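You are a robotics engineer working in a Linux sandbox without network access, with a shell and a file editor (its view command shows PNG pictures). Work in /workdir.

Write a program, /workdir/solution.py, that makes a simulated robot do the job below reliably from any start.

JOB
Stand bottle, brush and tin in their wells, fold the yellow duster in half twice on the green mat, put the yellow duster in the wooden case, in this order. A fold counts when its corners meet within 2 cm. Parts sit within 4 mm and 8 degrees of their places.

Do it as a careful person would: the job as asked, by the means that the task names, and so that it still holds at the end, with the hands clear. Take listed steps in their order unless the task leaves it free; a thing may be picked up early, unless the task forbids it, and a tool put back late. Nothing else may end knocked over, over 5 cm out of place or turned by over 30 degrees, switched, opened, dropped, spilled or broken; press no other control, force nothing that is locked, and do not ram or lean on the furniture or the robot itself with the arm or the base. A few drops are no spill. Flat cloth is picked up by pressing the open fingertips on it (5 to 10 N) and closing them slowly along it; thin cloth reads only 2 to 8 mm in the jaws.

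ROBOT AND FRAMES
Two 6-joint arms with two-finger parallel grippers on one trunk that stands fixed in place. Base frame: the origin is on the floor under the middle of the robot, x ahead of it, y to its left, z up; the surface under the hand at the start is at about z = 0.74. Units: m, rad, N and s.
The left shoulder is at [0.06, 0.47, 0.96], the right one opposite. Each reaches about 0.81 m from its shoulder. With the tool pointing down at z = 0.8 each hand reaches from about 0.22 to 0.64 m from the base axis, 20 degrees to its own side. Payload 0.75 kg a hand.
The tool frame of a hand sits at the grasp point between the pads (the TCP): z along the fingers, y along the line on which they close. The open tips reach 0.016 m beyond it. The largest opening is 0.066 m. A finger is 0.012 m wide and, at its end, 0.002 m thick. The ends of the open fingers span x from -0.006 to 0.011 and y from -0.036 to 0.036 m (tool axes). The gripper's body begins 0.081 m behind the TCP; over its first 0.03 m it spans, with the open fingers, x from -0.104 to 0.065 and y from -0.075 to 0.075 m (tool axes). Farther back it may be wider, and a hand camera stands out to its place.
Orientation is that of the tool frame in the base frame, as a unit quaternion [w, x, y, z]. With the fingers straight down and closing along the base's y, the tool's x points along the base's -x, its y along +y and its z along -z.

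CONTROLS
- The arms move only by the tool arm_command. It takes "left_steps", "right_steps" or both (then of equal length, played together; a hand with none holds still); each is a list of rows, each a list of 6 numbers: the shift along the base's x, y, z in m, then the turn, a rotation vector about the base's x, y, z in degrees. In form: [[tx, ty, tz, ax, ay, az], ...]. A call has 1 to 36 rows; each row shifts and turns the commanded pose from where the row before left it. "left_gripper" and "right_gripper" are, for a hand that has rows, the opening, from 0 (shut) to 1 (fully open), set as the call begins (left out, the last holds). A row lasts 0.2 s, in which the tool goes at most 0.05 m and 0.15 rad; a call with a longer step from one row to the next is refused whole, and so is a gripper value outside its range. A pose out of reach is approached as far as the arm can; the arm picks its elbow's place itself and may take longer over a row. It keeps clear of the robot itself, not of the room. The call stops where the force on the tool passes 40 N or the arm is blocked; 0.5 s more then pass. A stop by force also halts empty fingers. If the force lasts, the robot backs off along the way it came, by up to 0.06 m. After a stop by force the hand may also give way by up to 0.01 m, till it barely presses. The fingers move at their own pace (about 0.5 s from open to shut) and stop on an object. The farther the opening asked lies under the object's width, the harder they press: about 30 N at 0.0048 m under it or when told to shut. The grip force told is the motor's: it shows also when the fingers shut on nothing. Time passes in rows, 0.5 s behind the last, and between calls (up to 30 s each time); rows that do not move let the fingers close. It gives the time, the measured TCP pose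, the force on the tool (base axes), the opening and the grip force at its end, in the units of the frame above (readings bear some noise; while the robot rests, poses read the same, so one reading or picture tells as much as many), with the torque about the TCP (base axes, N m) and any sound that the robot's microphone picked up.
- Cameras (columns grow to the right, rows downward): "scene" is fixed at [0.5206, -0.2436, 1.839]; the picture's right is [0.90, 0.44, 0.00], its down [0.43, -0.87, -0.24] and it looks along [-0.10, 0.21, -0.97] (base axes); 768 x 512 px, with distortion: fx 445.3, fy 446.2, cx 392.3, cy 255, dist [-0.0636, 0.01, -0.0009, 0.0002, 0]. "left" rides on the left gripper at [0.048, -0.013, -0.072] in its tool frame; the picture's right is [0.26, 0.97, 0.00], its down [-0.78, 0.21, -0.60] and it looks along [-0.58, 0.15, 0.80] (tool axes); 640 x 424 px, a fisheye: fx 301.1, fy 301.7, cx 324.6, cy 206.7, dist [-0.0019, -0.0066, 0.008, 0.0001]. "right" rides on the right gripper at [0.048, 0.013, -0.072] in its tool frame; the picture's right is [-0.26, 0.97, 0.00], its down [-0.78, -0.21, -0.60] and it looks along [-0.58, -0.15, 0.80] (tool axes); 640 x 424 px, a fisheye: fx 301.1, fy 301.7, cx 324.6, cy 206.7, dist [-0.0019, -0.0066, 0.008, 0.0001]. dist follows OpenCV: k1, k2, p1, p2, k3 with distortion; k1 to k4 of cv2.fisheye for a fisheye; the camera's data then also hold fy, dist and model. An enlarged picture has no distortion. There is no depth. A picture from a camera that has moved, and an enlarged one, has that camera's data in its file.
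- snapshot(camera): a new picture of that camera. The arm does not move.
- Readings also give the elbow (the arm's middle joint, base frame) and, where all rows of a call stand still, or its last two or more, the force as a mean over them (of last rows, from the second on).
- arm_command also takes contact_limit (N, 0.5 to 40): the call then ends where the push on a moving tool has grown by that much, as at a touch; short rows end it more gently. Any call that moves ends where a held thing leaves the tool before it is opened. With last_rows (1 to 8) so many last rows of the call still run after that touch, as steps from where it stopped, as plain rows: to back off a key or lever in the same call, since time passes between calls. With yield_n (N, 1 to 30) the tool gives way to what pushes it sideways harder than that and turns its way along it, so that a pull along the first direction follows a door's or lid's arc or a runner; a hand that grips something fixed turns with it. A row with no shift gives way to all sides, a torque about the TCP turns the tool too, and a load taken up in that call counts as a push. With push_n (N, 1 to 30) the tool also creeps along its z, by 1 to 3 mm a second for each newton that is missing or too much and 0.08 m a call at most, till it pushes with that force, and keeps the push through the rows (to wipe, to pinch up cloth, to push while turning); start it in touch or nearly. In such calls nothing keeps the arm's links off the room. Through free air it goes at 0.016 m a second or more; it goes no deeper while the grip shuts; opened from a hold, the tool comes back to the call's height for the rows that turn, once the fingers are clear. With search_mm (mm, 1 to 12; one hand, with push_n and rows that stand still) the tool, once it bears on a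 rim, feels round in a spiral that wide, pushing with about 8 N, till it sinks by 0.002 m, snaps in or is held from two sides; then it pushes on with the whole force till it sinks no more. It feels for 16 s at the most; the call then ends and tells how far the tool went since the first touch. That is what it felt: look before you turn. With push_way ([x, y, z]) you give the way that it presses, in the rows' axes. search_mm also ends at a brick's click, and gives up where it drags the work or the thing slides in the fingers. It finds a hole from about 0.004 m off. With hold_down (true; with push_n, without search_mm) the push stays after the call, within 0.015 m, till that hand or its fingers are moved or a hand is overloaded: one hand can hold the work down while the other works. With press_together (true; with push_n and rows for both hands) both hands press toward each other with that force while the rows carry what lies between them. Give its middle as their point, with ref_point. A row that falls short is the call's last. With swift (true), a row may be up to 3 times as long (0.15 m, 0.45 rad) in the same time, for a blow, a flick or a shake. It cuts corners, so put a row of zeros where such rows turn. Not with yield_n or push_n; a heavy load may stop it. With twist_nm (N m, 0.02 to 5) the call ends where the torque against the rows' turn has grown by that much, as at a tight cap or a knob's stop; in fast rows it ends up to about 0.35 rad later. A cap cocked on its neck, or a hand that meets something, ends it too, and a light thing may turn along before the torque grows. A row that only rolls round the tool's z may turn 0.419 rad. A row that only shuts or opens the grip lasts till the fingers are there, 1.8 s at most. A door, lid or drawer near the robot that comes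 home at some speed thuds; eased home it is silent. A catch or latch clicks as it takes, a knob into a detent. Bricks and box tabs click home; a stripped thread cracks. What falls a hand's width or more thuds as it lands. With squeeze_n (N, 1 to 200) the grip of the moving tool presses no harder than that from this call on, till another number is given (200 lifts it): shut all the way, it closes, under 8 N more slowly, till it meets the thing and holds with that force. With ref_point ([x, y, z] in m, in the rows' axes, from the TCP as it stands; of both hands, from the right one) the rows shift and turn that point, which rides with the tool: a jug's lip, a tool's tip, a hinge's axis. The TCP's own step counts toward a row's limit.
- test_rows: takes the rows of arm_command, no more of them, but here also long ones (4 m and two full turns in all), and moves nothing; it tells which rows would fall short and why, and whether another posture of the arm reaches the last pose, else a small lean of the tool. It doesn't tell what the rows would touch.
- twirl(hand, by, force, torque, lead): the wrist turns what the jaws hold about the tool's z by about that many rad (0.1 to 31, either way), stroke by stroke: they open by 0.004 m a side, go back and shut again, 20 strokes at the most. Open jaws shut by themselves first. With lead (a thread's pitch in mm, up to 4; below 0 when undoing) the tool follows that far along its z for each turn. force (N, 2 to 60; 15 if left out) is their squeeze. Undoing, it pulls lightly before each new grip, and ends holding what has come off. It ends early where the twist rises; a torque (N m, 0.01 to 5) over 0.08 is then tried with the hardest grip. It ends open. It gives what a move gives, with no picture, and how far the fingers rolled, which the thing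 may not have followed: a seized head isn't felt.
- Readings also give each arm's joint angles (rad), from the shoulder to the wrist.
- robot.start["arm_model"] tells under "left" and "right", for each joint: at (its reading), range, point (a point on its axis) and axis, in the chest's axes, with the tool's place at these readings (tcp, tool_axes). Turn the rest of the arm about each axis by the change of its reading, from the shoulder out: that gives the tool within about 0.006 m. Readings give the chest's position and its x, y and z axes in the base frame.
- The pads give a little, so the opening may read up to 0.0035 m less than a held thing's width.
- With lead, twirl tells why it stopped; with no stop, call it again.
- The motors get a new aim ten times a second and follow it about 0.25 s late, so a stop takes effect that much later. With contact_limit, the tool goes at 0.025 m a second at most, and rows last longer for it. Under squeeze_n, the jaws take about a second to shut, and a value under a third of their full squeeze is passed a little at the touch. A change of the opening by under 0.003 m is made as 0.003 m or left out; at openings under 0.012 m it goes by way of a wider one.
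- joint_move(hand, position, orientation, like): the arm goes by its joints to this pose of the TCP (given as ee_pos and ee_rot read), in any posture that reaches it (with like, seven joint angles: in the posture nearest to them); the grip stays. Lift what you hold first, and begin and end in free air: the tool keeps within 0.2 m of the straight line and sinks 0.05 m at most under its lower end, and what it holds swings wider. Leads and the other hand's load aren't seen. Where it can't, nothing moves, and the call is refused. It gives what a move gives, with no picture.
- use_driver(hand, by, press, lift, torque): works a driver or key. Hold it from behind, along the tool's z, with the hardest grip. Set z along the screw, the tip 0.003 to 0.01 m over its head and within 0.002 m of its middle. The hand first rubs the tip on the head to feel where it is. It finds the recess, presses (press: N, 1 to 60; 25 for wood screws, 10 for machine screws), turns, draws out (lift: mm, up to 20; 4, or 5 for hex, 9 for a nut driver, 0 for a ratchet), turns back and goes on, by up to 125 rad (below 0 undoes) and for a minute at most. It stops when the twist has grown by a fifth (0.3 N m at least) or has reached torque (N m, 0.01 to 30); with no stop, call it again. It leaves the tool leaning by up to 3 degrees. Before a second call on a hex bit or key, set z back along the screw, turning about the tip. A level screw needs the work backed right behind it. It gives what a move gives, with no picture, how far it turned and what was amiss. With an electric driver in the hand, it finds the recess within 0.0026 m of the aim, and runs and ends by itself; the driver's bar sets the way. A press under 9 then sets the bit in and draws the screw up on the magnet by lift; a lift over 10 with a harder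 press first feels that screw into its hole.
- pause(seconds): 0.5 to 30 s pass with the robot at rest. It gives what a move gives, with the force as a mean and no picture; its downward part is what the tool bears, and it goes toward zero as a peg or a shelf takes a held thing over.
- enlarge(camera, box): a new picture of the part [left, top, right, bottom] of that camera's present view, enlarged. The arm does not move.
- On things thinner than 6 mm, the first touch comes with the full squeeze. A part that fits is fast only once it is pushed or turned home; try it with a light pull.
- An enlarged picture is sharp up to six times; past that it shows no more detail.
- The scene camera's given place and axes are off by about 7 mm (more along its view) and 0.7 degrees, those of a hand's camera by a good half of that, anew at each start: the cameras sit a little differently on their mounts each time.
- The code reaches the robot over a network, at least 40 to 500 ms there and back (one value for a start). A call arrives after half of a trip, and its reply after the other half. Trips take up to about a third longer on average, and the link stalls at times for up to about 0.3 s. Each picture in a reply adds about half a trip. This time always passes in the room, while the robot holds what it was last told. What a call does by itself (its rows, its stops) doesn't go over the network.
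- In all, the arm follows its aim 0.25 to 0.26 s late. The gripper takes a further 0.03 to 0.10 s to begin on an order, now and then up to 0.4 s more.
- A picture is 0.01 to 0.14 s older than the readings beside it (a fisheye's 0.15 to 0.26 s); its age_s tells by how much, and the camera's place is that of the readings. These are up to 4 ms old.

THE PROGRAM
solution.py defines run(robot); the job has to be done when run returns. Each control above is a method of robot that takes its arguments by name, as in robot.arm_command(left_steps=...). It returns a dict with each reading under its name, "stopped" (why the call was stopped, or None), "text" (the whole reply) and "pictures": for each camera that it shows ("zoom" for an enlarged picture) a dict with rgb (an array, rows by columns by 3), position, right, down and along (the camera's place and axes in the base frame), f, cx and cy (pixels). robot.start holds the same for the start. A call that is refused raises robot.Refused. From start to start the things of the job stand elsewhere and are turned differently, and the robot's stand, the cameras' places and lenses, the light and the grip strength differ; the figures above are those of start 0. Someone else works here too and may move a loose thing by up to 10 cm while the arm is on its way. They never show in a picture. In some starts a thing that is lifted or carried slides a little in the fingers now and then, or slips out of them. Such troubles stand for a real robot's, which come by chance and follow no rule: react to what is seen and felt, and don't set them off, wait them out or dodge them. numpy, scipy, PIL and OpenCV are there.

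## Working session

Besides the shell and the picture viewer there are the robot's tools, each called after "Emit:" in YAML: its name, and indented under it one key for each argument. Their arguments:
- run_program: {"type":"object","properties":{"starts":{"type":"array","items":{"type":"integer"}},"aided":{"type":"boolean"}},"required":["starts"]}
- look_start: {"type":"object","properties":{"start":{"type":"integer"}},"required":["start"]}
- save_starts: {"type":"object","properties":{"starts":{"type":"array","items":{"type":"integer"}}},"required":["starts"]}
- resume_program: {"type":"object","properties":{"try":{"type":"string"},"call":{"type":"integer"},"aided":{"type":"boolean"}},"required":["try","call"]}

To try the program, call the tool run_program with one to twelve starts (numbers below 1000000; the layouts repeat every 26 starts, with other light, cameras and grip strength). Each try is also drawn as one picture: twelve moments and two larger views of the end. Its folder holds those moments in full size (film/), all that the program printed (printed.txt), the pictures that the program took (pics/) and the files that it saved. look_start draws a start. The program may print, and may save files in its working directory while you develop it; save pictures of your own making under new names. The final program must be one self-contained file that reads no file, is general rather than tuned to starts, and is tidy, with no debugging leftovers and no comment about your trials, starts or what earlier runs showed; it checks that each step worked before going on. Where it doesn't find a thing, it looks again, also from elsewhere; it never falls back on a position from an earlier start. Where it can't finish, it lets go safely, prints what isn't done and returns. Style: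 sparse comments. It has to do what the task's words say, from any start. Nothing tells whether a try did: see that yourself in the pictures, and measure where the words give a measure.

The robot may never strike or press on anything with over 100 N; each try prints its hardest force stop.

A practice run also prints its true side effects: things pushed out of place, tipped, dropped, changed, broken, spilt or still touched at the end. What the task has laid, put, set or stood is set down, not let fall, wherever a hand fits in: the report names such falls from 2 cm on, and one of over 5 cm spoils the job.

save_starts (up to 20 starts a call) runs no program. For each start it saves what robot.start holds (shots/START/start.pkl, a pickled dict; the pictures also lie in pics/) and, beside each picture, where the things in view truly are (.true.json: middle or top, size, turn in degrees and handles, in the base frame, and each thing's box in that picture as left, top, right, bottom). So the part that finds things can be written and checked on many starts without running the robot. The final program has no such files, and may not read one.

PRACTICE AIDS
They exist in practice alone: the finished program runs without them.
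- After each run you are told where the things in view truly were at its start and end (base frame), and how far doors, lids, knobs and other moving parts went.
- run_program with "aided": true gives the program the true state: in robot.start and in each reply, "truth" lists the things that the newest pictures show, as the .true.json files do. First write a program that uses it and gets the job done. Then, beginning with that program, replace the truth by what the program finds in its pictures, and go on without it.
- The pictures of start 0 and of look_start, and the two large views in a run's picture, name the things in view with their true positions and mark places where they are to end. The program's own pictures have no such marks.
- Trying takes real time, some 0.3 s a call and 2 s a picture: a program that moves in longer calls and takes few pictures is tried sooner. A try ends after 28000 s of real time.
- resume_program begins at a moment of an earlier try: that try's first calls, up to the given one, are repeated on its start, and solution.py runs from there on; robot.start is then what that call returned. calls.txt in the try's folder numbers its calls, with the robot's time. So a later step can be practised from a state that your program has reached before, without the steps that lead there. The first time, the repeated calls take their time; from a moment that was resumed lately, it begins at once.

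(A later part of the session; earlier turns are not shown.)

```bash
cd /workdir && cat cl2.py cl3.py cl4.py
```

```text
TIP=np.array([0.005,0,0.016])
X,Y=np.eye(3)[:2]
class Sight:
    def __init__(self,pic,hidden=None,z=TABLE+.002,low=(.17,-.6),high=(.8,.4)):
        v=self.view=TopView(pic,low,high,z,.001)
        red,warm,light=sample(tones(cv2.GaussianBlur(pic.rgb,(0,0),1)),v.pixels).transpose(2,0,1)
        known=v.seen if hidden is None else v.seen&(sample(hidden,v.pixels)==0)
        mat=known&(red<-.08)&(warm>-0.05)
        red,warm,light=(t-np.median(t[mat]) for t in (red,warm,light))
        m=(known&(red>.06)&(red+warm+.6*light.clip(0)>.3)&(warm>1.2*red-.2)).astype(np.uint8)
        m=cv2.morphologyEx(m,cv2.MORPH_OPEN,np.ones((3,3)))
        n,lab,st,_=cv2.connectedComponentsWithStats(m)
        score=np.bincount(lab.ravel(),warm.clip(.05,.5).ravel()); score[0]=0
        self.mask=(lab==score.argmax()).astype(np.uint8); self.known=known
        c=max(cv2.findContours(self.mask,cv2.RETR_EXTERNAL,cv2.CHAIN_APPROX_NONE)[0],key=len)[:,0]
        self.sure=cv2.erode(known.astype(np.uint8),np.ones((7,7)))[c[:,1],c[:,0]]>0
        self.outline=np.c_[v.low+c[:,::-1]*v.cell,np.full(len(c),TABLE)]
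    def quad(self):
        c=self.outline; yaw=wrap(np.radians(cv2.minAreaRect(c[:,:2].astype(np.float32))[2]),np.pi/2)
        return np.array([c[(c@flat(yaw+np.radians(a))).argmax()] for a in (135,-135,-45,45)])
    def corner(self,p,out,reach=.035):
        d=self.outline-p; k=norm(d)<reach
        if k.sum()<10: return None
        i=np.where(k,d@out,-1).argmax()
        return self.outline[i]+out*.001 if self.sure[i] and norm(d[i])<reach-.003 else None
    def edge(self,p,out,reach=.04):
        d=self.outline-p; s=d@out; t=d@np.cross(UP,out); k=self.sure&(np.abs(t)<.008)&(np.abs(s)<reach)
        if k.sum()<5: print('edge unseen'); return p
        return p+out*np.median(s[k])
def hand_sight(arm):
    pic=arm.look(); return Sight(pic,finger_mask(pic,arm.width))
def tip_pose(p,yaw,tilt,roll=0):
    R=rot(flat(yaw)*roll)@tool_axes(yaw,tilt); return Pose(p-R@TIP,R)
def reach_pose(arm,p,yaw=None,least=0.0,roll=0):
    if yaw is None: yaw=heading(p-SHOULDER[arm.side])
    ts=np.arange(-.3,0.8,0.03); P=[tip_pose(p,yaw,t,roll) for t in ts]; s=np.array([slack(inverse(arm.side,q)) for q in P])
    i=(np.abs(ts-least)+20*np.maximum(.12-s,0)).argmin()
    if s[i]<.05: print('out of reach',arm.side,p)
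    return P[i]
def roll_for(yaw,out,deg): return -np.sign(np.cross(UP,flat(yaw))@out)*np.radians(deg)
def both(rig,paths,step=.03,**kw):
    n=len(next(iter(paths.values()))); out={a:[] for a in paths}; last={a:a.aim for a in paths}
    for i in range(n):
        gaps={a:last[a].gap(paths[a][i]) for a in paths}
        k=int(max(max(norm(g[:3])/step,norm(g[3:])/.1) for g in gaps.values()))+1
        for a in paths:
            out[a]+=[inverse(a.side,last[a].nudged(gaps[a]*(j+1)/k)) for j in range(k)]; last[a]=paths[a][i]
    s=rig.play(out,**kw)
    if s: print('STOP',s)
    return s
def near(rig,goals,ops):
    for a in goals: a.rebase()
    both(rig,{a:[P+UP*.035,P+UP*.014] for a,P in goals.items()},grips=ops)
    for a in goals: a.rebase()
    both(rig,{a:[P+UP*.012,P+UP*.005] for a,P in goals.items()},.004)
def press(rig,arms,f=6,**kw): rig.play({a:[a.q]*6 for a in arms},push_n=f,push_way=[0,0,-1],**kw)
def shut(rig,arms,f=6):
    rig.play({a:[a.q]*8 for a in arms},grips={a:0 for a in arms},push_n=f,push_way=[0,0,-1],squeeze_n=30)
    if max(a.width for a in arms)>.008: print('stall',[a.width for a in arms]); rig.play({a:[a.q]*4 for a in arms},grips={a:0 for a in arms},push_n=f,push_way=[0,0,-1],squeeze_n=200)
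def pinch(rig,goals,ops,f=6):
    near(rig,goals,ops); press(rig,goals,f)
    for a,P in goals.items(): dump('push',a,P)
    shut(rig,goals,f)
    for a,P in goals.items(): dump('shut',a,P)
def report(rig,x,tag):
    t=thing(x,'yellow duster')
    if t:
        k=rig.true=np.array(t['own_corners']); d=norm(k[:,None]-k)*1e3
        if tag: print(tag,'w',[a.width for a in rig.arms],(k*1e3).round().astype(int).tolist(),'top',t['top_z'],'open',t.get('lies_open'),'AD %.0f BC %.0f max %.0f'%(d[0,3],d[1,2],d.max()))
def zs(rig,c,r,tag=''):
    x=rig.robot.enlarge(camera='scene',box=rig.overview.box(cube(c,r))); report(rig,x,tag)
    pic=Picture(x['pictures']['zoom']); pic.pose=rig.overview.pose; return pic
def truth(rig,arm,tag): report(rig,rig.robot.snapshot(camera=arm.side),tag if tag!='hang' else '')
def aside(rig,*arms):
    rig.travel({a:Pose([.3,a.sign*.5,.98],tool_axes(-a.sign*.3)) for a in arms or rig.arms})
def drag(rig,arm,k,goal_c,goal_yaw,f):
    A,B,C,D=k; c=k.mean(0); yaw=heading(unit(D-A+C-B)); way=unit(goal_c-c)
    now=Pose(c,rot_z(yaw)); end=Pose(goal_c,rot_z(goal_yaw))
    d=now.inv().R@way; s=1/max(abs(d[0])/.095,abs(d[1])/.105); p=d*s
    h=yaw+wrap(heading(d),np.pi); h=h if abs(h)<np.pi/2 else h-np.pi*np.sign(h)
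    h=np.clip(h,-.9,1.2)
    P=reach_pose(arm,now@p,h); Q=reach_pose(arm,end@p,h+goal_yaw-yaw)
    rig.travel({arm:P+UP*.05},grips={arm:.066}); near(rig,{arm:P},{arm:.066}); press(rig,[arm],f); dump('pushd',arm,P)
    lead=unit(Q.p-P.p)*.002*f
    arm.follow([Q+lead],.012,free=False,push_n=f,push_way=[0,0,-1]); dump('dragged',arm,Q)
    arm.follow([arm.pose+UP*.01,arm.pose+UP*.08],.02,free=False); aside(rig,arm)

class Hem:
    def __init__(self,rig,tilts):
        self.rig,self.tilts=rig,dict(zip(rig.arms,tilts))
    def pose(self,a,p,yaw):
        return reach_pose(a,p,yaw-a.sign*np.pi/4,self.tilts[a])
    def take(self,corners,yaw,depth,f=4,gauge=None):
        rig=self.rig; arms=rig.arms; op=2*depth+.02; self.depth=depth
        K=dict(zip(arms,corners)); dg={a:flat(yaw-a.sign*np.pi/4) for a in arms}
        rig.travel({a:self.pose(a,K[a]+dg[a]*depth,yaw)+UP*.045 for a in arms},grips={a:op for a in arms},rest=1)
        for a in arms:
            k=hand_sight(a).corner(K[a],-dg[a])
            if k is not None: K[a]=k
        G={a:self.pose(a,K[a]+dg[a]*depth,yaw) for a in arms}
        near(rig,G,{}); press(rig,G,f)
        shut(rig,G,f)
        for a in arms:
            for n in range(2):
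                if a.width<.001:
                    print('retry',a.side); a.follow([G[a]+UP*.03],.01,free=False,grips={a:op+.005}); k=hand_sight(a).corner(K[a],-dg[a])
                    if k is not None: K[a]=k
                    G[a]=self.pose(a,K[a]+dg[a]*(depth+.003),yaw); near(rig,{a:G[a]},{}); press(rig,[a],f+2); shut(rig,[a],f+2)
        L,R=arms; self.half=norm((G[L]@TIP-G[R]@TIP)[:2])/2-.001; mid=(G[L]@TIP+G[R]@TIP)/2
        self.go([(mid+UP*.025,yaw)],.008,False); return mid
    def at(self,m,yaw): return {a:self.pose(a,m+a.sign*self.half*flat(yaw+np.pi/2),yaw) for a in self.rig.arms}
    def go(self,pts,step=.03,free=True,**kw):
        P=[self.at(*p) for p in pts]
        if free: [a.rebase() for a in self.rig.arms]
        both(self.rig,{a:[p[a] for p in P] for a in self.rig.arms},step,**kw)
    def fold(self,mid,yaw0,o,yaw,length,pairs,gauge,V):
        rig=self.rig; L,R=rig.arms; u=flat(yaw); i=self.depth*.707; n=length-i
        self.go([(mid+flat(yaw0)*n*.3+UP*n*.6,yaw0),((mid+o)/2+flat(yaw0)*n*.25+UP*(n+.02),(yaw0+yaw)/2),(o-u*.03+UP*(n+.02),yaw)]); rig.robot.pause(seconds=1); 
        self.go([(o-u*.015+UP*n,yaw),(o+u*n*.6+UP*n*.42,yaw)],.02); zs(rig,o+u*.06,[.2,.2,.05],'')
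        def goal():
            a,b=pairs(rig.true+gauge); a,b=at_height(a,TABLE),at_height(b,TABLE); y=heading(np.cross(a-b,UP)); return (a+b)/2+flat(y)*i,y
        m,y=goal(); u=flat(y)
        self.go([(m+u*length*.4+UP*n*.42,y),(m+u*.035+UP*.045,y)],.015); truth(rig,L,''); R.look(); m,y=goal()
        self.go([(m+UP*.02,y),(m+UP*.007,y)],.008); truth(rig,L,'down'); R.look()
        self.release(m,y,V)
    def release(self,m,y,V):
        rig=self.rig; op=2*self.depth+.008
        rig.play({a:[a.q]*4 for a in rig.arms},grips={a:op for a in rig.arms})
        self.go([(m-flat(y)*.01+UP*.06,y)],.012); aside(rig)

def scoop(rig,a,p,h,op,f=4,roll=0,tilt=0.1):
    P=reach_pose(a,p,h,tilt,roll); near(rig,{a:P},{a:op}); press(rig,[a],f); shut(rig,[a],f); return P
def corner_scoop(rig,a,K,h,depth,f=4):
    op=min(2*depth+.022,.066); dg=flat(h)
    rig.travel({a:reach_pose(a,K+dg*depth,h,.1)+UP*.05},grips={a:op},rest=1)
    k=hand_sight(a).corner(K,-dg); K=K if k is None else k
    scoop(rig,a,K+dg*depth,h,op,f); return K+dg*depth
def edge_scoop(rig,a,E,inward,f=4,inset=.012):
    h=wrap(heading(inward)+np.pi/2,np.pi); op=.044
    rig.travel({a:reach_pose(a,E+inward*inset,h,0)+UP*.05},grips={a:op},rest=1)
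    E=hand_sight(a).edge(E,-inward); scoop(rig,a,E+inward*inset,h,op,f,roll_for(h,-inward,2),0); return E+inward*inset
def carry(rig,a,pts,step=.025,free=True,tilt=.1):
    if free: a.rebase()
    return both(rig,{a:[reach_pose(a,p[0],p[1],tilt,p[2] if len(p)>2 else 0) for p in pts]},step)
def slack(q): return min(q[2]-.45,2.95-q[2],q[4]-.28,2.15-q[4],2.9-abs(q[3]),2.9-abs(q[5]),1.25-q[1])
def leaning(arm,p,h,lean=(0,0,0)):
    out=flat(heading(SHOULDER[arm.side]-p)); best=None
    for t in sorted(np.arange(-.4,.85,.025),key=abs):
        R=rot(np.cross(UP,lean+out*t))@tool_axes(h); P=Pose(p-R@TIP,R); s=slack(inverse(arm.side,P))
        if s>.12: return P
        if best is None or s>best[0]: best=s,P
    print('out of reach',arm.side,p,round(best[0],2)); return best[1]
class Hold:
    def __init__(self,arm,corner,inward,turn,lean,depth):
        self.arm,self.corner,self.inward,self.turn,self.lean,self.depth=arm,corner,inward,turn,np.r_[lean,0],depth
    def pose(self,corner,yaw): return leaning(self.arm,corner+flat(yaw+self.inward)*self.depth,yaw+self.turn,rot_z(yaw)@self.lean)
    def scoop_pose(self,yaw,tilt):
        if tilt>.3: return reach_pose(self.arm,self.corner+flat(yaw+self.inward)*self.depth,yaw+self.turn,tilt)
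        return reach_pose(self.arm,self.corner+flat(yaw+self.inward)*self.depth,yaw+self.inward+np.pi*round((self.turn-self.inward)/np.pi),tilt)
def take(rig,holds,yaw,tilt,f=4):
    op={h.arm:min(2*h.depth+.022,.066) for h in holds}
    rig.travel({h.arm:h.scoop_pose(yaw,tilt)+UP*.045 for h in holds},grips=op,rest=1)
    for h in holds:
        k=hand_sight(h.arm).corner(h.corner,-flat(yaw+h.inward))
        if k is not None: h.corner=k
        else: print('unseen',h.arm.side)
    G={h.arm:h.scoop_pose(yaw,tilt) for h in holds}
    near(rig,G,{}); press(rig,G,f); shut(rig,G,f)
    for h in holds:
        a=h.arm
        if not .0008<a.width<.008:
            print('retry',a.side,a.width,a.reading('force')); a.follow([G[a]+UP*.045],.015,free=False,grips={a:op[a]},rest=2)
            k=hand_sight(a).corner(h.corner,-flat(yaw+h.inward),.05)
            if k is not None: h.corner=k
            near(rig,{a:h.scoop_pose(yaw,tilt)},{}); press(rig,[a],f); shut(rig,[a],f)
class Pair:
    def __init__(self,rig,holds,yaw,slackness=.004):
        self.rig,self.holds=rig,holds; self.mid=np.mean([h.corner for h in holds],0)
        self.off=[(h.corner-self.mid)@rot_z(yaw) for h in holds]; self.off=[o-unit(o)*slackness for o in self.off]
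    def go(self,pts,step=.03,free=True,**kw):
        if free: [h.arm.rebase() for h in self.holds]
        return both(self.rig,{h.arm:[h.pose(p+rot_z(y)@o,y) for p,y in pts] for h,o in zip(self.holds,self.off)},step,**kw)
    def drape(self,yaw0,o,yaw,n):
        m=self.mid; u=flat(yaw); u0=flat(yaw0)
        self.go([(m+UP*.025,yaw0)],.008,False); print('w',[h.arm.width for h in self.holds])
        self.go([(m+u0*n*.25+UP*n*.6,yaw0),((m+o)/2+u0*n*.15+UP*(n+.025),(yaw0+yaw)/2),(o-u*.04+UP*(n+.025),yaw)]); self.rig.robot.pause(seconds=1); truth(self.rig,self.rig.left,'hang')
        self.go([(o-u*.015+UP*(n-.005),yaw),(o+u*.05+UP*(n-.04),yaw),(o+u*.09+UP*(n-.05),yaw),(o+u*(n*.55)+UP*n*.46,yaw)],.02); print('w',[h.arm.width for h in self.holds])
def let_go(rig,h,k,yaw,V,low=.004):
    a=h.arm; a.rebase(); both(rig,{a:[h.pose(k+UP*.018,yaw),h.pose(k+UP*low,yaw)]},.006); op=2*h.depth+.006
    if V: press(rig,[a],2); rig.play({a:[a.q]*4},grips={a:op},push_n=2,push_way=[0,0,-1])
    else: a.grip(op,4)
    P=a.aim; both(rig,{a:[P-P.R[:,2]*.015+UP*.01,P-P.R[:,2]*.05+UP*.03]},.01)
def errs(rig,tag,yaw,pairs):
    k=rig.true; print(tag,[((k[i]-k[j])@rot_z(yaw)*1e3).round().astype(int).tolist() for i,j in pairs])
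def slide(rig,case,goal):
    L=rig.left; way=case.R.T@unit(goal-case.p); best=None
    for w in (way,-way):
        p=w/np.abs(w[:2]/(CASE_HALF-WALL/2)).max()
        side=0 if abs(p[0])>CASE_HALF[0]-WALL else 1
        p[1-side]=np.clip(p[1-side],*[(-.105,.045),(-.08,.08)][1-side])
        d=norm(case@p-SHOULDER['left'])
        if best is None or d<best[0]: best=d,p,side
    _,p,side=best; h=case.yaw+[-np.pi/2,0][side]; p=case@p+UP*.013
    P=reach_pose(L,p,h); rig.travel({L:P+UP*.1},grips={L:.035}); L.follow([P+UP*.03,P],.02); L.grip(0,4)
    L.follow([reach_pose(L,p+(goal-case.p)*t,h) for t in np.linspace(0,1,5)[1:]],.015,free=False); L.grip(.03,3); L.follow([L.aim+UP*.1],free=False)
def keyed(keys,t):
    k=np.array(keys,float); return np.array([np.interp(t,np.linspace(0,1,len(k)),c) for c in k.T])
def lean_pose(arm,p,key,dy=0): return leaning(arm,p,key[0]+dy,rot_z(dy)@np.r_[key[1:],0])
def open_up(rig,a,op):
    a.grip(op,4); P=a.aim; both(rig,{a:[P-P.R[:,2]*.015+UP*.01,P-P.R[:,2]*.05+UP*.03]},.01)
def fold1(rig,d=.022):
    L,R=rig.arms; q=np.pi/4
    A,B,C,D=k=Sight(zs(rig,[.5,-.15,TABLE],[.3,.35,0],'')).quad(); gauge=(k-rig.true).mean(0)*[1,1,0]
    T=lambda i: at_height(rig.true[i].reshape(-1,3).mean(0)+gauge,TABLE)
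    yaw=heading(D-A+C-B); H=[Hold(L,A,-q,-q,[-.1,.1],d),Hold(R,B,q,q,[-.1,-.1],d)]; take(rig,H,yaw,.15)
    P=Pair(rig,H,yaw); y=-q; o=np.array([.355,.063,TABLE]); P.drape(yaw,o,y,.253-d*.7); zs(rig,o+flat(y)*.06,[.2,.2,.05],'')
    m=T([2,3]); y=heading(np.cross(T(3)-T(2),UP)); u=flat(y)
    P.go([(m+u*.09+UP*.09,y),(m+u*.025+UP*.04,y)],.015); truth(rig,L,''); R.look()
    P.go([(T([2,3])+UP*.02,y)],.01)
    for h,i in zip(H,(3,2)): let_go(rig,h,T(i),y,0)
    aside(rig); s=Sight(zs(rig,o+flat(y)*.06,[.18,.18,0],'FOLD1'),low=(.17,-.6),high=(.8,.19)); errs(rig,'e1',y,[(0,3),(1,2)])
    c=s.outline; k=np.array([c[(c@flat(y+np.radians(a))).argmax()] for a in (135,-135,-45,45)])
    return k,T
def flip(rig,k,anti,d,zl,zr,sl,sr,side=-.025):
    L,R=rig.arms; q=np.pi/4; S1,S0,F0,F1=k; s=unit(S1-S0+F1-F0); v=np.cross(s,UP); dy=heading(v)+q
    KL=[(0,-.1,.47),(.7,-.05,.4),(1.4,0,.7)] if anti else [(0,-.25,.42),(0,-.05,.6),(.2,.1,.75)]
    KR=[(-1.57,0,-.47),(-1.57,.2,-.6),(-1.57,0,-.5)]
    h=Hold(L,S0,q,q,[0,0],d); take(rig,[h],heading(v),.25,6); pl=h.corner+unit(s+v)*h.depth
    both(rig,{L:[lean_pose(L,pl+UP*.008,KL[0],dy)]},.008)
    g=unit(s-v); pr=F0+g*.017; P=tip_pose(pr,dy-2*q,-.42); rig.travel({R:P+UP*.05-g*.04},grips={R:.058}); R.follow([P+UP*.04],rest=1)
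    k=hand_sight(R).corner(F0,-g,.045); pr=(F0 if k is None else k)+g*.016
    P=tip_pose(pr,dy-2*q,-.42); near(rig,{R:P},{}); press(rig,[R],5); shut(rig,[R],5)
    both(rig,{R:[lean_pose(R,pr+UP*.012,KR[0],dy)]},.008); print('w',L.width,R.width)
    el=S0+s*sl+v*side; er=S0+s*sr+v*(side+.1)
    def at(t,a,b,z):
        e=np.pi-np.arcsin(z/.115); return a+(b-a)*(1-np.cos(t*e))/(1-np.cos(e))+UP*max(.115*np.sin(t*e),.01)
    ts=np.linspace(0,1,9)[1:]; [a.rebase() for a in rig.arms]
    both(rig,{L:[lean_pose(L,at(t,pl,el,zl),keyed(KL,t),dy) for t in ts],R:[lean_pose(R,at(t,pr,er,zr),keyed(KR,t),dy) for t in ts]},.015)
    rig.play({a:[a.q]*4 for a in rig.arms},grips={L:.06,R:.05},squeeze_n=200)
    both(rig,{L:[L.aim+UP*.06],R:[R.aim+UP*.06-Y*.02]},.02); aside(rig); return s,v
def carry_in(rig,T,v,home,d,f):
    L=rig.left; q=np.pi/4; y0=heading(v); dg=flat(y0-q); K=max((T(i) for i in range(4)),key=lambda p:-p@dg); m=T([0,1,2,3]); K=m+dg*((K-m)@dg)
    P=reach_pose(L,K+dg*d,y0-q,.1); rig.travel({L:P+UP*.05},grips={L:.066},rest=1); L.look(); near(rig,{L:P},{}); press(rig,[L],f); shut(rig,[L],f)
    h=Hold(L,K,-q,-q,[0,0],d); P=Pair(rig,[h],y0,0); g=flat(-q); o=home+[-.092,.06,.005]; n=.17
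    P.go([(P.mid+UP*.03,y0)],.008,False); print('w',L.width); truth(rig,L,''); print('z',((rig.true[:,2]-TABLE)*1e3).round())
    P.go([(P.mid+dg*.04+UP*.12,y0),(P.mid+UP*(n+.05),y0),(o+g*(n+.02)+UP*(n+.05),0),(o+g*n+UP*n,0),(o+g*(n-.07)+UP*(n-.04),0),(o+g*.02+UP*.04,0)],.02)
    let_go(rig,h,o,0,0,.006); aside(rig,L); zs(rig,o+g*.08,[.13,.13,0],'CASE')
```

```bash
cd /workdir && cat cl5.py cl6.py e19.py lg.py mont.py crop.py zm.sh base.py; ls runs | tail -15; ls runs/027_start2 runs/027_start2/pics; cat runs/027_start2/log.txt
```

```text
BOX=np.array([([-.04,-.075,-.15],[.04,.075,-.081]),([-.104,-.028,-.16],[0,.028,-.081]),([0,-.015,-.11],[.065,.025,-.065]),([-.017,-.05,-.081],[.035,.05,-.03]),([-.006,-.02,-.03],[.012,.02,.016]),([-.04,-.04,-.24],[.04,.04,-.15])])
SKIN=np.vstack([np.stack(np.meshgrid(*[np.linspace(a,b,3) for a,b in zip(*bx)]),-1).reshape(-1,3) for bx in BOX])
def clearances(P,Q):
    out=[]
    for a,b in((P,Q),(Q,P)):
        p=((b.inv()@a)@SKIN)[:,None]; g=np.maximum(BOX[:,0]-p,p-BOX[:,1])
        out.append((norm(np.maximum(g,0))+np.minimum(g.max(-1),0)).reshape(6,-1).min(1))
    return np.concatenate(out)
def margins(side,P):
    q=inverse(side,P); return np.array([20*(.6011-norm(P@[0,0,-HAND]-SHOULDER[side])),2.95-q[2],q[4]-.28,2.15-q[4],2.9-abs(q[3]),2.9-abs(q[5]),1.25-q[1]])
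def leant(p,h,x):
    R=rot([-x[2],x[1],0])@tool_axes(h+x[0]); return Pose(p-R@TIP,R)
def plan(points,heads,first,verbose=False):
    """points: n x 2 x 3, heads: n x 2, first: 2 x 3"""
    n=len(points); points=np.array(points); heads=np.broadcast_to(heads,(n,2))
    def local(i,x):
        P=[leant(points[i,j],heads[i,j],x[3*j:3*j+3]) for j in (0,1)]; w=np.vstack([p@SKIN[:81] for p in P])
        m=np.concatenate([margins(s,p) for s,p in zip(SHOULDER,P)])
        return np.r_[25*np.maximum(.04-clearances(*P),0),5*np.maximum(.14-m,0),40*max(0,TABLE+.03-w[:,2].min()),40*max(0,.02-np.maximum(w[:,0]-.18,w[:,2]-.83).min()),x*[.25,.08,.08,.25,.08,.08]]
    D=np.kron(np.eye(n)-np.eye(n,k=-1),np.eye(6))*.25; b=np.r_[np.ravel(first),np.zeros(6*n-6)]*.25
    def f(x): return np.r_[np.concatenate([local(i,y) for i,y in enumerate(x.reshape(n,6))]),D@x-b]
    def jac(x):
        from scipy.linalg import block_diag
        out=[]
        for i,y in enumerate(x.reshape(n,6)):
            r=local(i,y); out.append(np.array([(local(i,y+e*1e-3)-r)*1e3 for e in np.eye(6)]).T)
        return np.vstack([block_diag(*out),D])
    x=least_squares(f,np.tile(np.ravel(first),n),jac,max_nfev=30).x.reshape(n,2,3)
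    P=[[leant(points[i,j],heads[i,j],x[i,j]) for j in (0,1)] for i in range(n)]
    if verbose:
        for i in range(n): print(points[i,0].round(2),x[i].ravel().round(2),round(clearances(*P[i]).min(),3),np.array([margins(s,p).min() for s,p in zip(SHOULDER,P[i])]).round(2))
    return x
class Duo:
    def __init__(self,rig,tips,heads,yaw,keys,slack=0):
        self.rig=rig; self.keys=np.array(keys,float); self.heads=np.array(heads)-yaw; d=(tips[1]-tips[0])*[1,1,0]; self.span=(d-unit(d)*slack)@rot_z(yaw)
    def go(self,pts,step=.025,free=True,verbose=False):
        rig=self.rig; P=[[p,p+rot_z(y)@self.span] for p,y in pts]; H=[self.heads+y for p,y in pts]
        x=plan(P,H,self.keys,verbose); self.keys=x[-1]
        if rig is None: return
        if free: [a.rebase() for a in rig.arms]
        return both(rig,{a:[leant(P[i][j],H[i][j],x[i,j]) for i in range(len(P))] for j,a in enumerate(rig.arms)},step)
def edge_take(rig,a,E,inward,h,outer,inner,f,roll,tilt=0,steps=5,roll_end=None):
    op=outer+inner; roll_end=roll if roll_end is None else roll_end
    at=lambda t:reach_pose(a,E+inward*(inner-op*(1-t)/2),h,tilt,roll_for(h,-inward,roll+(roll_end-roll)*t))
    near(rig,{a:at(0)},{a:op}); press(rig,[a],f); z=a.aim.p[2]-at(0).p[2]
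    for t in np.linspace(0,1,steps+1)[1:]:
        rig.play({a:a.line([at(t)+UP*z],.01)*2},grips={a:op*(1-t)},push_n=f,push_way=[0,0,-1],squeeze_n=200)
    a.grip(0,2); dump('etake',a,at(1)); return E+inward*inner
def take_head(rig,k,d=.021):
    L,R=rig.arms; q=np.pi/4; S1,S0,F0,F1=k; s=unit(S1-S0+F1-F0); v=np.cross(s,UP); dy=heading(v)+q
    h=Hold(L,S0,q,q,[0,0],d); take(rig,[h],heading(v),.25,6); pl=h.corner+unit(s+v)*h.depth
    both(rig,{L:[leant(pl+UP*.008,dy,[0,-.25,.42])]},.008)
    g=unit(s-v); pr=F0+g*.017; P=tip_pose(pr,dy-2*q,-.42); rig.travel({R:P+UP*.05-g*.04},grips={R:.058}); R.follow([P+UP*.04],rest=1)
    k=hand_sight(R).corner(F0,-g,.045); pr=(F0 if k is None else k)+g*.017
    P=tip_pose(pr,dy-2*q,-.42); near(rig,{R:P},{}); press(rig,[R],5); shut(rig,[R],5)
    both(rig,{R:[leant(pr+UP*.012,dy-2*q,[0,0,-.47])]},.008); print('w',L.width,R.width,'span',norm(pl-pr))
    return pl,pr,s,v,dy
def drape_path(S,s,y,V):
    n=.273; at=lambda a,z:(S+s*a+UP*z,y)
    up=[at(.03,.04),at(.07,.12),at(.07,.2),at(.02,n),at(-.06,n+.025)]
    mid=[[at(-.06,n),at(0,n-.025),at(.08,n-.03),at(.15,n-.035),at(.22,.18),at(.25,.125)],
         [at(-.06,n),at(0,n-.05),at(.08,n-.07),at(.16,n-.08),at(.22,.16),at(.26,.12)],
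         [at(-.06,n),at(0,n-.04),at(.06,.17),at(.12,.11),at(.2,.09),at(.28,.09),at(.27,.12)]][V]
    return up,mid
def carry_edge(rig,T,e1,e2,home,lat,inner,f,roll,roll_end):
    L=rig.left; k=np.array([T(i) for i in range(4)]); m=k.mean(0); d1,d2=(k-m)@e1,(k-m)@e2
    if np.ptp(d1)>.045 or np.ptp(d2)>.045: return
    E=m+e1*d1.min()+e2*(d2.max()+lat); h=wrap(heading(e1)+np.pi/2+.9,np.pi)-.9
    rig.travel({L:reach_pose(L,E+e1*.02,h)+UP*.05},grips={L:.06},rest=1); L.look()
    p=edge_take(rig,L,E,e1,h,.009,inner,f,roll,0,5,roll_end); L.look()
    dg=unit(e1+e2); turn=wrap(-np.pi/4-heading(dg)); n=.165; g=flat(-np.pi/4); o=home+[-.092,.065,.005]+rot_z(turn)@(p-m)
    carry(rig,L,[(p+UP*.03,h)],.008,False,0); truth(rig,L,''); print('z',((rig.true[:,2]-TABLE)*1e3).round()); L.look()
    t=h+turn; carry(rig,L,[(p+dg*.03+UP*.12,h),(p+UP*(n+.05),h),(o+g*(n-.02)+UP*(n+.05),t)],.02,True,0); truth(rig,L,'hang2')
    carry(rig,L,[(o+g*(n-.03)+UP*(n-.01),t),(o+g*(n-.09)+UP*(n-.05),t),(o+g*.02+UP*.04,t),(o+UP*.008,t)],.02,True,0); L.look()
    out=-rot_z(turn)@e1
    for w in (.012,.025,.04): L.follow([reach_pose(L,o+UP*.008+out*w/2,t)],.01,grips={L:w})
    L.look(); L.follow([L.aim+UP*.07],.015); aside(rig,L); zs(rig,home+[-.02,0,0],[.12,.12,0],'CASE')
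def tipz(a,side):
    P=a.pose; t=P@np.array([[.0035,s*a.width/2,.016] for s in (1,-1)]); t=t[np.argsort(-(t@side))]; return (t[:,2]-TABLE)*1e3
def level_roll(rig,a,at,inward,op):
    z=[]
    for r,i in ((9,1),(-4,0)):
        P=at(r); a.follow([P+UP*.016,P+UP*.008],.006,free=False,grips={a:op}); press(rig,[a],5); z.append(tipz(a,inward)[i])
    a.follow([P+UP*.014],.01,free=False); print('tips',np.round(z,1)); return (z[1]-z[0])/1e3
def edge_take(rig,a,E,inward,h,outer,inner,f,extra=.0007,shift=1,film=False,steps=4):
    op=outer+inner
    def at(t,r): return reach_pose(a,E+inward*(inner-op/2+shift*op*t/2),h,0,roll_for(h,-inward,r))
    a.follow([at(0,9)+UP*.02],grips={a:op}); a.rebase()
    dz=level_roll(rig,a,lambda r:at(0,r),inward,op)+extra
    roll=lambda t: np.degrees(np.clip(dz/max(op*(1-t),.02),-.2,.2))
    a.rebase(); a.follow([at(0,roll(0))+UP*.012,at(0,roll(0))+UP*.005],.005); press(rig,[a],f); z=a.aim.p[2]-at(0,roll(0)).p[2]; out=[tipz(a,inward)]
    for t in np.linspace(0,1,steps+1)[1:]:
        if film: a.look()
        rig.play({a:a.line([at(t,roll(t))+UP*z],.02)[-1:]*3},grips={a:op*(1-t)},push_n=f,push_way=[0,0,-1],squeeze_n=200); out.append(tipz(a,inward))
    a.grip(0,1); print('etake',np.round(out,1).tolist(),a.width,((a.pose@TIP-E)@inward*1e3).round()); return E+inward*(inner-op/2+shift*op/2)
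def heights(rig,tag): truth(rig,rig.left,''); print(tag,((rig.true[:,2]-TABLE)*1e3).round().astype(int).tolist())
def carry_edge(rig,T,e1,e2,home,lat,inner,f):
    L=rig.left; k=np.array([T(i) for i in range(4)]); m=k.mean(0); d1,d2=(k-m)@e1,(k-m)@e2
    if np.ptp(d1)>.04 or np.ptp(d2)>.04: return
    E=m+e1*d1.min()+e2*(d2.max()+lat); h=wrap(heading(e1)+np.pi/2+.9,np.pi)-.9
    rig.travel({L:reach_pose(L,E+e1*.02,h)+UP*.05},grips={L:.06},rest=1); L.look()
    p=edge_take(rig,L,E,e1,h,.009,inner,f)
    dg=unit(e1+e2); turn=wrap(-np.pi/4-heading(dg)); n=.165; g=flat(-np.pi/4); o=home+[-.092,.065,.005]+rot_z(turn)@(p-m)
    carry(rig,L,[(p+UP*.05,h)],.008,False,0); heights(rig,'z4')
    t=h+turn; carry(rig,L,[(p+dg*.03+UP*.12,h),(p+UP*(n+.05),h),(o+g*(n-.02)+UP*(n+.05),t)],.02,True,0)
    carry(rig,L,[(o+g*(n-.03)+UP*(n-.01),t),(o+g*(n-.09)+UP*(n-.05),t),(o+g*.02+UP*.04,t),(o+UP*.008,t)],.02,True,0)
    out=-rot_z(turn)@e1
    for w in (.015,.04): L.follow([reach_pose(L,o+UP*.008+out*w/2,t)],.01,grips={L:w})
    L.follow([L.aim+UP*.07],.015); aside(rig,L); zs(rig,home+[-.02,0,0],[.12,.12,0],'CASE')
def edge_take(rig,a,E,inward,h,outer,inner,f,roll=2,shift=.6):
    op=outer+inner; p=E+inward*(inner-op/2); P=reach_pose(a,p,h,0,roll_for(h,-inward,roll))
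    near(rig,{a:P},{a:op}); press(rig,[a],f,hold_down=True); z=tipz(a,inward)
    d=inward*shift*op/2; rows=[list(map(float,np.r_[d/5,0,0,0]))]*5+[[0]*6]*3
    kw={a.side+'_gripper':0,'push_n':f,'push_way':[0,0,-1]}
    rig.state=rig.robot.arm_command(**{a.side+'_steps':rows},squeeze_n=30,**kw); a.command=a.command+d; a.q=inverse(a.side,a.aim+d); w=a.width
    if w>.01: rig.state=rig.robot.arm_command(**{a.side+'_steps':rows[-3:]},squeeze_n=200,**kw)
    print('etake',z.round(1),tipz(a,inward).round(1),w,a.width,((a.pose@TIP-E)@inward*1e3).round()); return p+d
def carry_edge(rig,T,e1,e2,home,lat,inner,f,roll):
    L=rig.left; k=np.array([T(i) for i in range(4)]); m=k.mean(0); d1,d2=(k-m)@e1,(k-m)@e2
    if np.ptp(d1)>.04 or np.ptp(d2)>.04: return
    E=m+e1*d1.min()+e2*(d2.max()+lat); h=wrap(heading(e1)+np.pi/2+.9,np.pi)-.9
    rig.travel({L:reach_pose(L,E+e1*.02,h)+UP*.05},grips={L:.06},rest=1); E=hand_sight(L).edge(E,-e1)
    p=edge_take(rig,L,E,e1,h,.007,inner,f,roll); L.look()
    turn=wrap(-np.pi/2-heading(e1)); n=.145-inner; g=-Y; o=home+[-.095,.073,.005]+rot_z(turn)@(E+e1*inner-m)
    carry(rig,L,[(p+UP*.05,h)],.008,False,0); heights(rig,'z4')
    t=h+turn; carry(rig,L,[(p+e1*.04+UP*.1,h),(p+e1*.06+UP*(n+.07),h),(o+g*(n-.01)+UP*(n+.07),t)],.02,True,0)
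    carry(rig,L,[(o+g*(n-.01)+UP*(n+.01),t),(o+g*(n-.05)+UP*(n-.02),t),(o+g*.015+UP*.04,t),(o+UP*.012,t)],.015,True,0); L.look()
    L.grip(.03,3); L.look(); L.follow([L.aim-g*.035+UP*.004,L.aim-g*.045+UP*.05],.01); aside(rig,L); zs(rig,home+[-.02,0,0],[.12,.12,0],'CASE'); errs(rig,'e3',np.pi/2,[(0,3),(1,3),(2,3)])
def fold1(rig,d=.022,mode=0):
    L,R=rig.arms; q=np.pi/4
    A,B,C,D=k=Sight(zs(rig,[.5,-.15,TABLE],[.3,.35,0],'')).quad(); gauge=(k-rig.true).mean(0)*[1,1,0]
    T=lambda i: at_height(rig.true[i].reshape(-1,3).mean(0)+gauge,TABLE)
    yaw=heading(D-A+C-B); H=[Hold(L,A,-q,-q,[-.1,.1],d),Hold(R,B,q,q,[-.1,-.1],d)]; take(rig,H,yaw,.15)
    P=Pair(rig,H,yaw); y=-q; o=np.array([.355,.063,TABLE]); P.drape(yaw,o,y,.253-d*.7); zs(rig,o+flat(y)*.06,[.2,.2,.05],'')
    m=T([2,3]); y=heading(np.cross(T(3)-T(2),UP)); u=flat(y)
    P.go([(m+u*.09+UP*.09,y),(m+u*.025+UP*.04,y)],.015); truth(rig,L,''); R.look(); K=T(3),T(2); k0=rig.true
    P.go([(T([2,3])+UP*.02,y)],.01); z=[.005,.014,.005][mode]
    [a.rebase() for a in rig.arms]; both(rig,{h.arm:[h.pose(k+UP*z,y)] for h,k in zip(H,K)},.006); truth(rig,L,''); R.look(); errs(rig,'held',y,[(0,3),(1,2)])
    print('tip',[((h.arm.pose@TIP-h.pose(k+UP*z,y)@TIP)@rot_z(y)*1e3).round().astype(int).tolist() for h,k in zip(H,K)])
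    op=2*d+.006 if mode<2 else .02; rig.play({a:[a.q]*4 for a in rig.arms},grips={a:op for a in rig.arms}); truth(rig,L,''); R.look(); errs(rig,'open',y,[(0,3),(1,2)])
    both(rig,{h.arm:[h.arm.aim-flat(y+h.inward)*.004+UP*.02,h.arm.aim+UP*.06] for h in H},.01)
    aside(rig); s=Sight(zs(rig,o+flat(y)*.06,[.18,.18,0],'FOLD1'),low=(.17,-.6),high=(.8,.19)); errs(rig,'e1',y,[(0,3),(1,2)])
    print('moved',((rig.true-k0)[[3,2]]@rot_z(y)*1e3)[:,:2].round().astype(int).tolist())
    c=s.outline; k=np.array([c[(c@flat(y+np.radians(a))).argmax()] for a in (135,-135,-45,45)])
    return k,T
def run(robot):
    rig,case=surveyed(robot); L,R=rig.arms; q=np.pi/4
    V=[2,8,10,3,13,22,28,34,36,29,39,48].index(START); inner=[.034,.044,.054][V%3]; shift=[0,.7][V//3%2]; rel=V//6; print('variant',V,inner,shift,rel)
    home=np.array([.46,.33,TABLE]); slide(rig,case,home); aside(rig)
    k,T=fold1(rig,[.022,.017][V%2],V//4)
    S1,S0,F0,F1=k; s=unit(S1-S0+F1-F0); v=np.cross(s,UP); h=heading(v); lat=.042; E=T([1,2])+v*lat; G=T([0,3]); k0=rig.true
    rig.travel({L:reach_pose(L,E+s*.02,h)+UP*.05},grips={L:.06},rest=1); E=hand_sight(L).edge(E,-s); cut=(T([1,2])-E)@s
    p=edge_take(rig,L,E,s,h,.007,inner,6,2,shift); L.look()
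    carry(rig,L,[(p+UP*.015,h)],.008,False,0); b=G+v*lat-s*(inner-cut+.003); r=(b-p)@s/2
    P=[(p+(b-p)*(1-np.cos(t*np.pi))/2+UP*(.014+(r-.012)*np.sin(t*np.pi)),h) for t in np.linspace(0,1,9)[1:]]
    carry(rig,L,P[:3],.015,True,0); heights(rig,'z'); carry(rig,L,P[3:],.015,True,0); truth(rig,L,''); errs(rig,'held',heading(s),[(1,3),(2,3)])
    L.grip([.03,.016][rel],3); L.look()
    L.follow([[L.aim+s*(inner+.02),L.aim+s*(inner+.03)+UP*.05],[L.aim+s*(inner+.015)+UP*.02,L.aim+s*(inner+.025)+UP*.06]][rel],.01); aside(rig)
    zs(rig,S1+(v-s)*.06,[.1,.1,0],'FOLD2'); errs(rig,'e2',heading(s),[(0,3),(1,3),(2,3)]); print('Dmoved',((rig.true-k0)[3]@rot_z(heading(s))*1e3).round())
    carry_edge(rig,T,-s,v,home,.025,[.045,.056][V%2],6,[3,6][V//2%2])
import sys,re,glob,os
run=sys.argv[1]; skip=tuple(sys.argv[2].split(',')) if len(sys.argv)>2 else ('@',)
rows=[]
for d in glob.glob(f'runs/{run}_start*'):
    out=[]
    for l in open(d+'/log.txt'):
        l=l.strip()
        if ' top ' in l: l=re.sub(r' w \[.*\]\] top 0\.',' z',l).replace(' open','')
        if l.startswith(skip): continue
        l=l.replace(', ',',').replace('],[',';').replace('[','').replace(']','')
        out.append(l[:130] if not l.startswith('STOP') else l[:45])
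    m=re.search(r'variant (\d+)',' '.join(out)); rows.append((int(m.group(1)) if m else 0,d.split('start')[1]+' '+'|'.join(out)))
for _,r in sorted(rows): print(r)
import sys
from PIL import Image, ImageDraw
def mont(out, files, cols=3, w=512):
    ims=[Image.open(f).convert('RGB') for f in files]
    ims=[im.resize((w,int(im.height*w/im.width)),Image.LANCZOS) for im in ims]
    rows=[ims[i:i+cols] for i in range(0,len(ims),cols)]
    H=sum(max(im.height for im in r) for r in rows)
    W=Image.new('RGB',(w*cols,H)); y=0; k=0
    for r in rows:
        for i,im in enumerate(r):
            ImageDraw.Draw(im).text((4,4),files[k].split('/')[-1],fill=(255,0,255)); k+=1
            W.paste(im,(i*w,y))
        y+=max(im.height for im in r)
    W.save(out)
if __name__=='__main__':
    mont(sys.argv[1],sys.argv[4:],int(sys.argv[2]),int(sys.argv[3]))
import sys,cv2,numpy as np
cols=int(sys.argv[1]); w=int(sys.argv[2]); x0,y0,x1,y1=map(int,sys.argv[3].split(',')); ims=[]
for f in sys.argv[4:]:
    im=cv2.imread(f)[y0:y1,x0:x1]; im=((im/255.)**.65*255).astype(np.uint8); im=cv2.resize(im,(w,int(w*(y1-y0)/(x1-x0))),interpolation=cv2.INTER_CUBIC)
    cv2.putText(im,f.split('start')[-1].replace('/pics/',' ')[:-4],(3,12),0,.42,(255,0,255),1); ims.append(im)
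while len(ims)%cols: ims.append(ims[0]*0)
cv2.imwrite('v/a.png',np.vstack([np.hstack(ims[i:i+cols]) for i in range(0,len(ims),cols)]))
# zm.sh RUN "idx list (from the end, 1=last)" cols width starts...
r=$1; ix=$2; c=$3; w=$4; shift 4; f=""
for i in $ix; do for s in "$@"; do f="$f $(ls runs/${r}_start$s/pics/*zoom.png | tail -$i | head -1)"; done; done
python3 mont.py v/a.png $c $w $f
for _f in sorted(__import__('glob').glob('src/[a-y]_*.py'))+['dev.py']: exec(open('/workdir/'+_f).read())
np.set_printoptions(linewidth=200,suppress=True,precision=4)
def draw(pic,shape,pose,hidden=None,im=None,k=1):
    if im is None: im=cv2.resize(pic.rgb,None,fx=k,fy=k,interpolation=cv2.INTER_CUBIC)
    pts,uv,n,step=seen_edges(pic,shape,pose,hidden)
    if len(uv)==0: return im
    off=match_edges(cv2.GaussianBlur(pic.rgb.astype(np.float32),(0,0),.7),uv,n,step,2.5)
    for p,o in zip(uv,off): cv2.circle(im,tuple(np.round(((p+.5)*k-.5)*8).astype(int)),9,(0,255,255) if abs(o)<1 else (255,0,255),-1,cv2.LINE_AA,3)
    return im
def sheet(ims,cols,w,out='v/a.png'):
    ims=[cv2.resize(i,(w,int(i.shape[0]*w/i.shape[1])),interpolation=cv2.INTER_AREA) for i in ims]; rows=[]
    for i in range(0,len(ims),cols):
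        r=ims[i:i+cols]; h=max(x.shape[0] for x in r); R=np.zeros((h,w*cols,3),np.uint8)
        for j,x in enumerate(r): R[:x.shape[0],j*w:(j+1)*w]=x
        rows.append(R)
    cv2.imwrite(out,np.vstack(rows)[...,::-1])
026_start39
026_start48
026_start8
027_start10
027_start13
027_start2
027_start22
027_start28
027_start29
027_start3
027_start34
027_start36
027_start39
027_start48
027_start8
runs/027_start2:
calls.txt
film
film.png
log.txt
pics
printed.txt
solution.py

runs/027_start2/pics:
000_left.json
000_left.png
000_right.json
000_right.png
000_scene.json
000_scene.png
012_zoom.json
012_zoom.png
015_left.json
015_left.png
016_right.json
016_right.png
027_left.json
027_left.png
030_zoom.json
030_zoom.png
032_left.json
032_left.png
033_right.json
033_right.png
037_left.json
037_left.png
038_right.json
038_right.png
040_left.json
040_left.png
041_right.json
041_right.png
045_zoom.json
045_zoom.png
048_left.json
048_left.png
054_left.json
054_left.png
057_left.json
057_left.png
060_left.json
060_left.png
062_left.json
062_left.png
066_zoom.json
066_zoom.png
068_left.json
068_left.png
075_left.json
075_left.png
077_left.json
077_left.png
081_left.json
081_left.png
083_left.json
083_left.png
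087_zoom.json
087_zoom.png
variant 0 0.034 0 0
stall [0.0395, 0.0017]
w [0.0015, 0.0017]
w [0.0015, 0.0004]
held [[11, -12, 24], [12, 8, 17]]
tip [[3, 3, 17], [-3, 3, 3]]
open [[-6, -8, 1], [6, 5, 7]]
FOLD1 w [0.0503, 0.05] [[495, 142, 742], [274, -24, 748], [267, -22, 741], [505, 142, 741]] top 0.759 open 0.54 AD 10 BC 10 max 289
e1 [[-6, -8, 1], [6, 5, 7]]
moved [[0, 0], [-1, 1]]
etake [3.4 2. ] [3.1 2.9] 0.004 0.004 16.0
z [1, 109, 96, 1]
held [[-56, -9, 27], [-51, -7, 18]]
FOLD2 w [0.0296, 0.05] [[484, 138, 742], [496, 137, 755], [481, 136, 747], [495, 134, 741]] top 0.774 open 0.27 AD 12 BC 17 max 18
e2 [[-7, 9, 1], [3, 2, 14], [-10, 10, 6]]
Dmoved [-13.  -1.   0.]
etake [3.3 0.6] [7.7 7.6] 0.0027 0.0027 27.0
z4 [52, 69, 78, 52]
CASE w [0.0296, 0.05] [[352, 388, 747], [357, 400, 749], [361, 405, 753], [365, 391, 746]] top 0.777 open 0.27 AD 13 BC 8 max 20
e3 [[-3, 13, 1], [9, 8, 3], [14, 4, 7]]
```

```bash
cd /workdir && python3 lg.py 027 "w ,stall,tip,open,moved,FOLD1,z "; ls runs/027_start2/film | head -20
```

```text
2 variant 0 0.034 0 0|held 11,-12,24;12,8,17|e1 -6,-8,1;6,5,7|etake 3.4 2.  3.1 2.9 0.004 0.004 16.0|held -56,-9,27;-51,-7,18|FOLD2 z774 0.27 AD 12 BC 17 max 18|e2 -7,9,1;3,2,14;-10,10,6|Dmoved -13.  -1.   0.|etake 3.3 0.6 7.7 7.6 0.0027 0.0027 27.0|z4 52,69,78,52|CASE z777 0.27 AD 13 BC 8 max 20|e3 -3,13,1;9,8,3;14,4,7
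8 variant 1 0.044 0 0|held 13,-2,18;10,3,6|e1 1,-6,7;9,3,8|etake  0.9 -0.6 0.8 0.7 0.0029 0.0029 22.0|held -43,-19,21;-45,-14,17|FOLD2 z765 0.31 AD 29 BC 21 max 88|e2 -15,25,4;49,-36,4;33,-22,3|Dmoved -12.  -4.   0.
10 variant 2 0.054 0 0|held 2,-3,8;5,7,11|e1 -6,-3,0;-8,11,2|etake 4.9 2.6 3.5 3.4 0.0032 0.0032 24.0|held -59,-18,28;-52,-18,16|FOLD2 z771 0.3 AD 17 BC 14 max 45|e2 -4,16,0;23,-19,7;9,-21,12|Dmoved -6.  0.  0.|etake 6.2 1.  3.4 3.2 0.0022 0.0022 19.0|z4 1,64,76,1|CASE z784 0.33 AD 17 BC 26 max 250|e3 10,-14,0;207,107,5;226,104,22
3 variant 3 0.034 0.7 0|STOP stopped in row 18 (right hand): the held|held -17,12,12;-44,61,15|e1 -18,20,2;-45,61,15|edge unseen|etake  1.  -0.4 -0.2 -0.2 0.0 0.0 28.0|held -133,14,22;-181,-43,0|FOLD2 z78 0.28 AD 36 BC 79 max 233|e2 33,13,1;-134,-6,20;-188,-61,0|Dmoved  7. 23.  0.
13 variant 4 0.044 0.7 0|held 13,-5,21;6,8,21|e1 11,2,3;-2,17,6|etake 3.4 1.7 2.7 2.6 0.0021 0.0021 22.0|held -6,-14,41;-33,-36,45|FOLD2 z778 0.26 AD 2 BC 10 max 25|e2 -1,2,0;13,-15,10;5,-20,10|Dmoved -7.  1.  0.|etake 3.7 1.7 3.8 3.7 0.0023 0.0023 19.0|z4 3,71,75,1|CASE z789 0.33 AD 3 BC 10 max 259|e3 0,-2,2;198,163,5;205,156,6
22 variant 5 0.054 0.7 0|held -3,-10,12;8,-4,15|e1 -18,-15,0;3,0,2|etake 7.  4.7 6.  5.9 0.004 0.004 40.0|held -66,-1,32;-66,6,20|FOLD2 z777 0.27 AD 27 BC 23 max 55|e2 -15,23,0;11,-24,9;-4,-7,10|Dmoved -2.  1.  0.
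28 variant 6 0.034 0 1|held 11,-13,24;14,5,21|e1 3,-9,16;9,3,4|etake 3.6 2.3 3.9 3.7 0.0035 0.0035 16.0|held -54,-24,28;-52,-10,10|FOLD2 z779 0.27 AD 21 BC 23 max 43|e2 -14,11,11;20,-15,12;1,-5,20|Dmoved -12.   1.   0.|etake 5.4 0.  1.9 1.8 0.0018 0.0018 20.0|z4 11,69,66,1|CASE z774 0.47 AD 13 BC 6 max 275|e3 6,-11,0;273,34,5;270,39,7
34 variant 7 0.044 0 1|held 8,1,13;11,11,17|e1 -1,-2,1;2,31,6|edge unseen|etake 1.7 0.2 0.2 0.1 0.0018 0.0018 15.0|held -43,-6,20;-164,58,2|FOLD2 z777 0.34 AD 20 BC 153 max 174|e2 -11,16,0;-28,-10,16;-164,58,2|Dmoved -3. -2.  0.
36 variant 8 0.054 0 1|held 5,-3,8;5,4,4|e1 0,-4,1;2,4,7|etake 3.2 1.2 2.1 1.8 0.0101 0.0101 23.0|held -63,-26,16;-160,50,0|FOLD2 z773 0.36 AD 28 BC 150 max 170|e2 -16,22,0;-34,-22,21;-161,54,0|Dmoved -3. -2.  0.
29 variant 9 0.034 0.7 1|held 22,-3,17;11,9,10|e1 3,-6,12;17,27,10|etake  0.2 -1.1 0.3 0.2 0.0023 0.0023 17.0|held 6,-21,3;-6,-1,12|FOLD2 z778 0.28 AD 12 BC 28 max 29|e2 -9,8,0;8,-16,0;-6,8,4|Dmoved -8. -1.  0.|etake 3.6 0.3 1.3 1.2 0.002 0.002 30.0|z4 5,51,62,1|CASE z779 0.48 AD 43 BC 36 max 257|e3 42,10,0;231,50,4;243,84,9
39 variant 10 0.044 0.7 1|held 9,-5,8;10,5,4|e1 3,-6,1;11,3,2|etake 3.8 1.9 3.2 3.1 0.0029 0.0029 25.0|held -46,-18,37;-49,-20,28|FOLD2 z768 0.29 AD 6 BC 10 max 30|e2 -1,6,0;25,-4,11;16,-2,7|Dmoved -6. -1.  0.|etake 5.9 0.5 1.7 1.5 0.0019 0.0019 22.0|z4 1,56,47,1|CASE z776 0.47 AD 20 BC 8 max 271|e3 6,-15,-12;263,65,-2;259,71,2
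48 variant 11 0.054 0.7 1|held 3,-6,14;4,7,5|e1 -3,-6,10;1,9,3|etake 5.5 2.9 3.5 3.4 0.0023 0.0023 33.0|held -38,-8,49;-70,-8,20|FOLD2 z78 0.26 AD 9 BC 6 max 24|e2 -1,5,7;11,-12,8;9,-17,7|Dmoved -3.  0.  0.|etake  5.5 -0.8 2.4 2.1 0.0031 0.0031 33.0|z4 8,73,67,1|CASE z789 0.29 AD 11 BC 27 max 250|e3 3,-8,7;197,118,4;201,144,12
00_0s.png
01_11s.png
02_17s.png
03_30s.png
04_43s.png
05_49s.png
06_62s.png
07_69s.png
08_86s.png
09_97s.png
10_103s.png
11_113s.png
```

```bash
cd /workdir && d=runs/027_start2/pics && python3 mont.py v/a.png 4 440 $d/045_zoom.png $d/048_left.png $d/054_left.png $d/057_left.png $d/060_left.png $d/062_left.png $d/066_zoom.png $d/068_left.png $d/075_left.png $d/081_left.png $d/083_left.png $d/087_zoom.png
```

```text
(no output)
```

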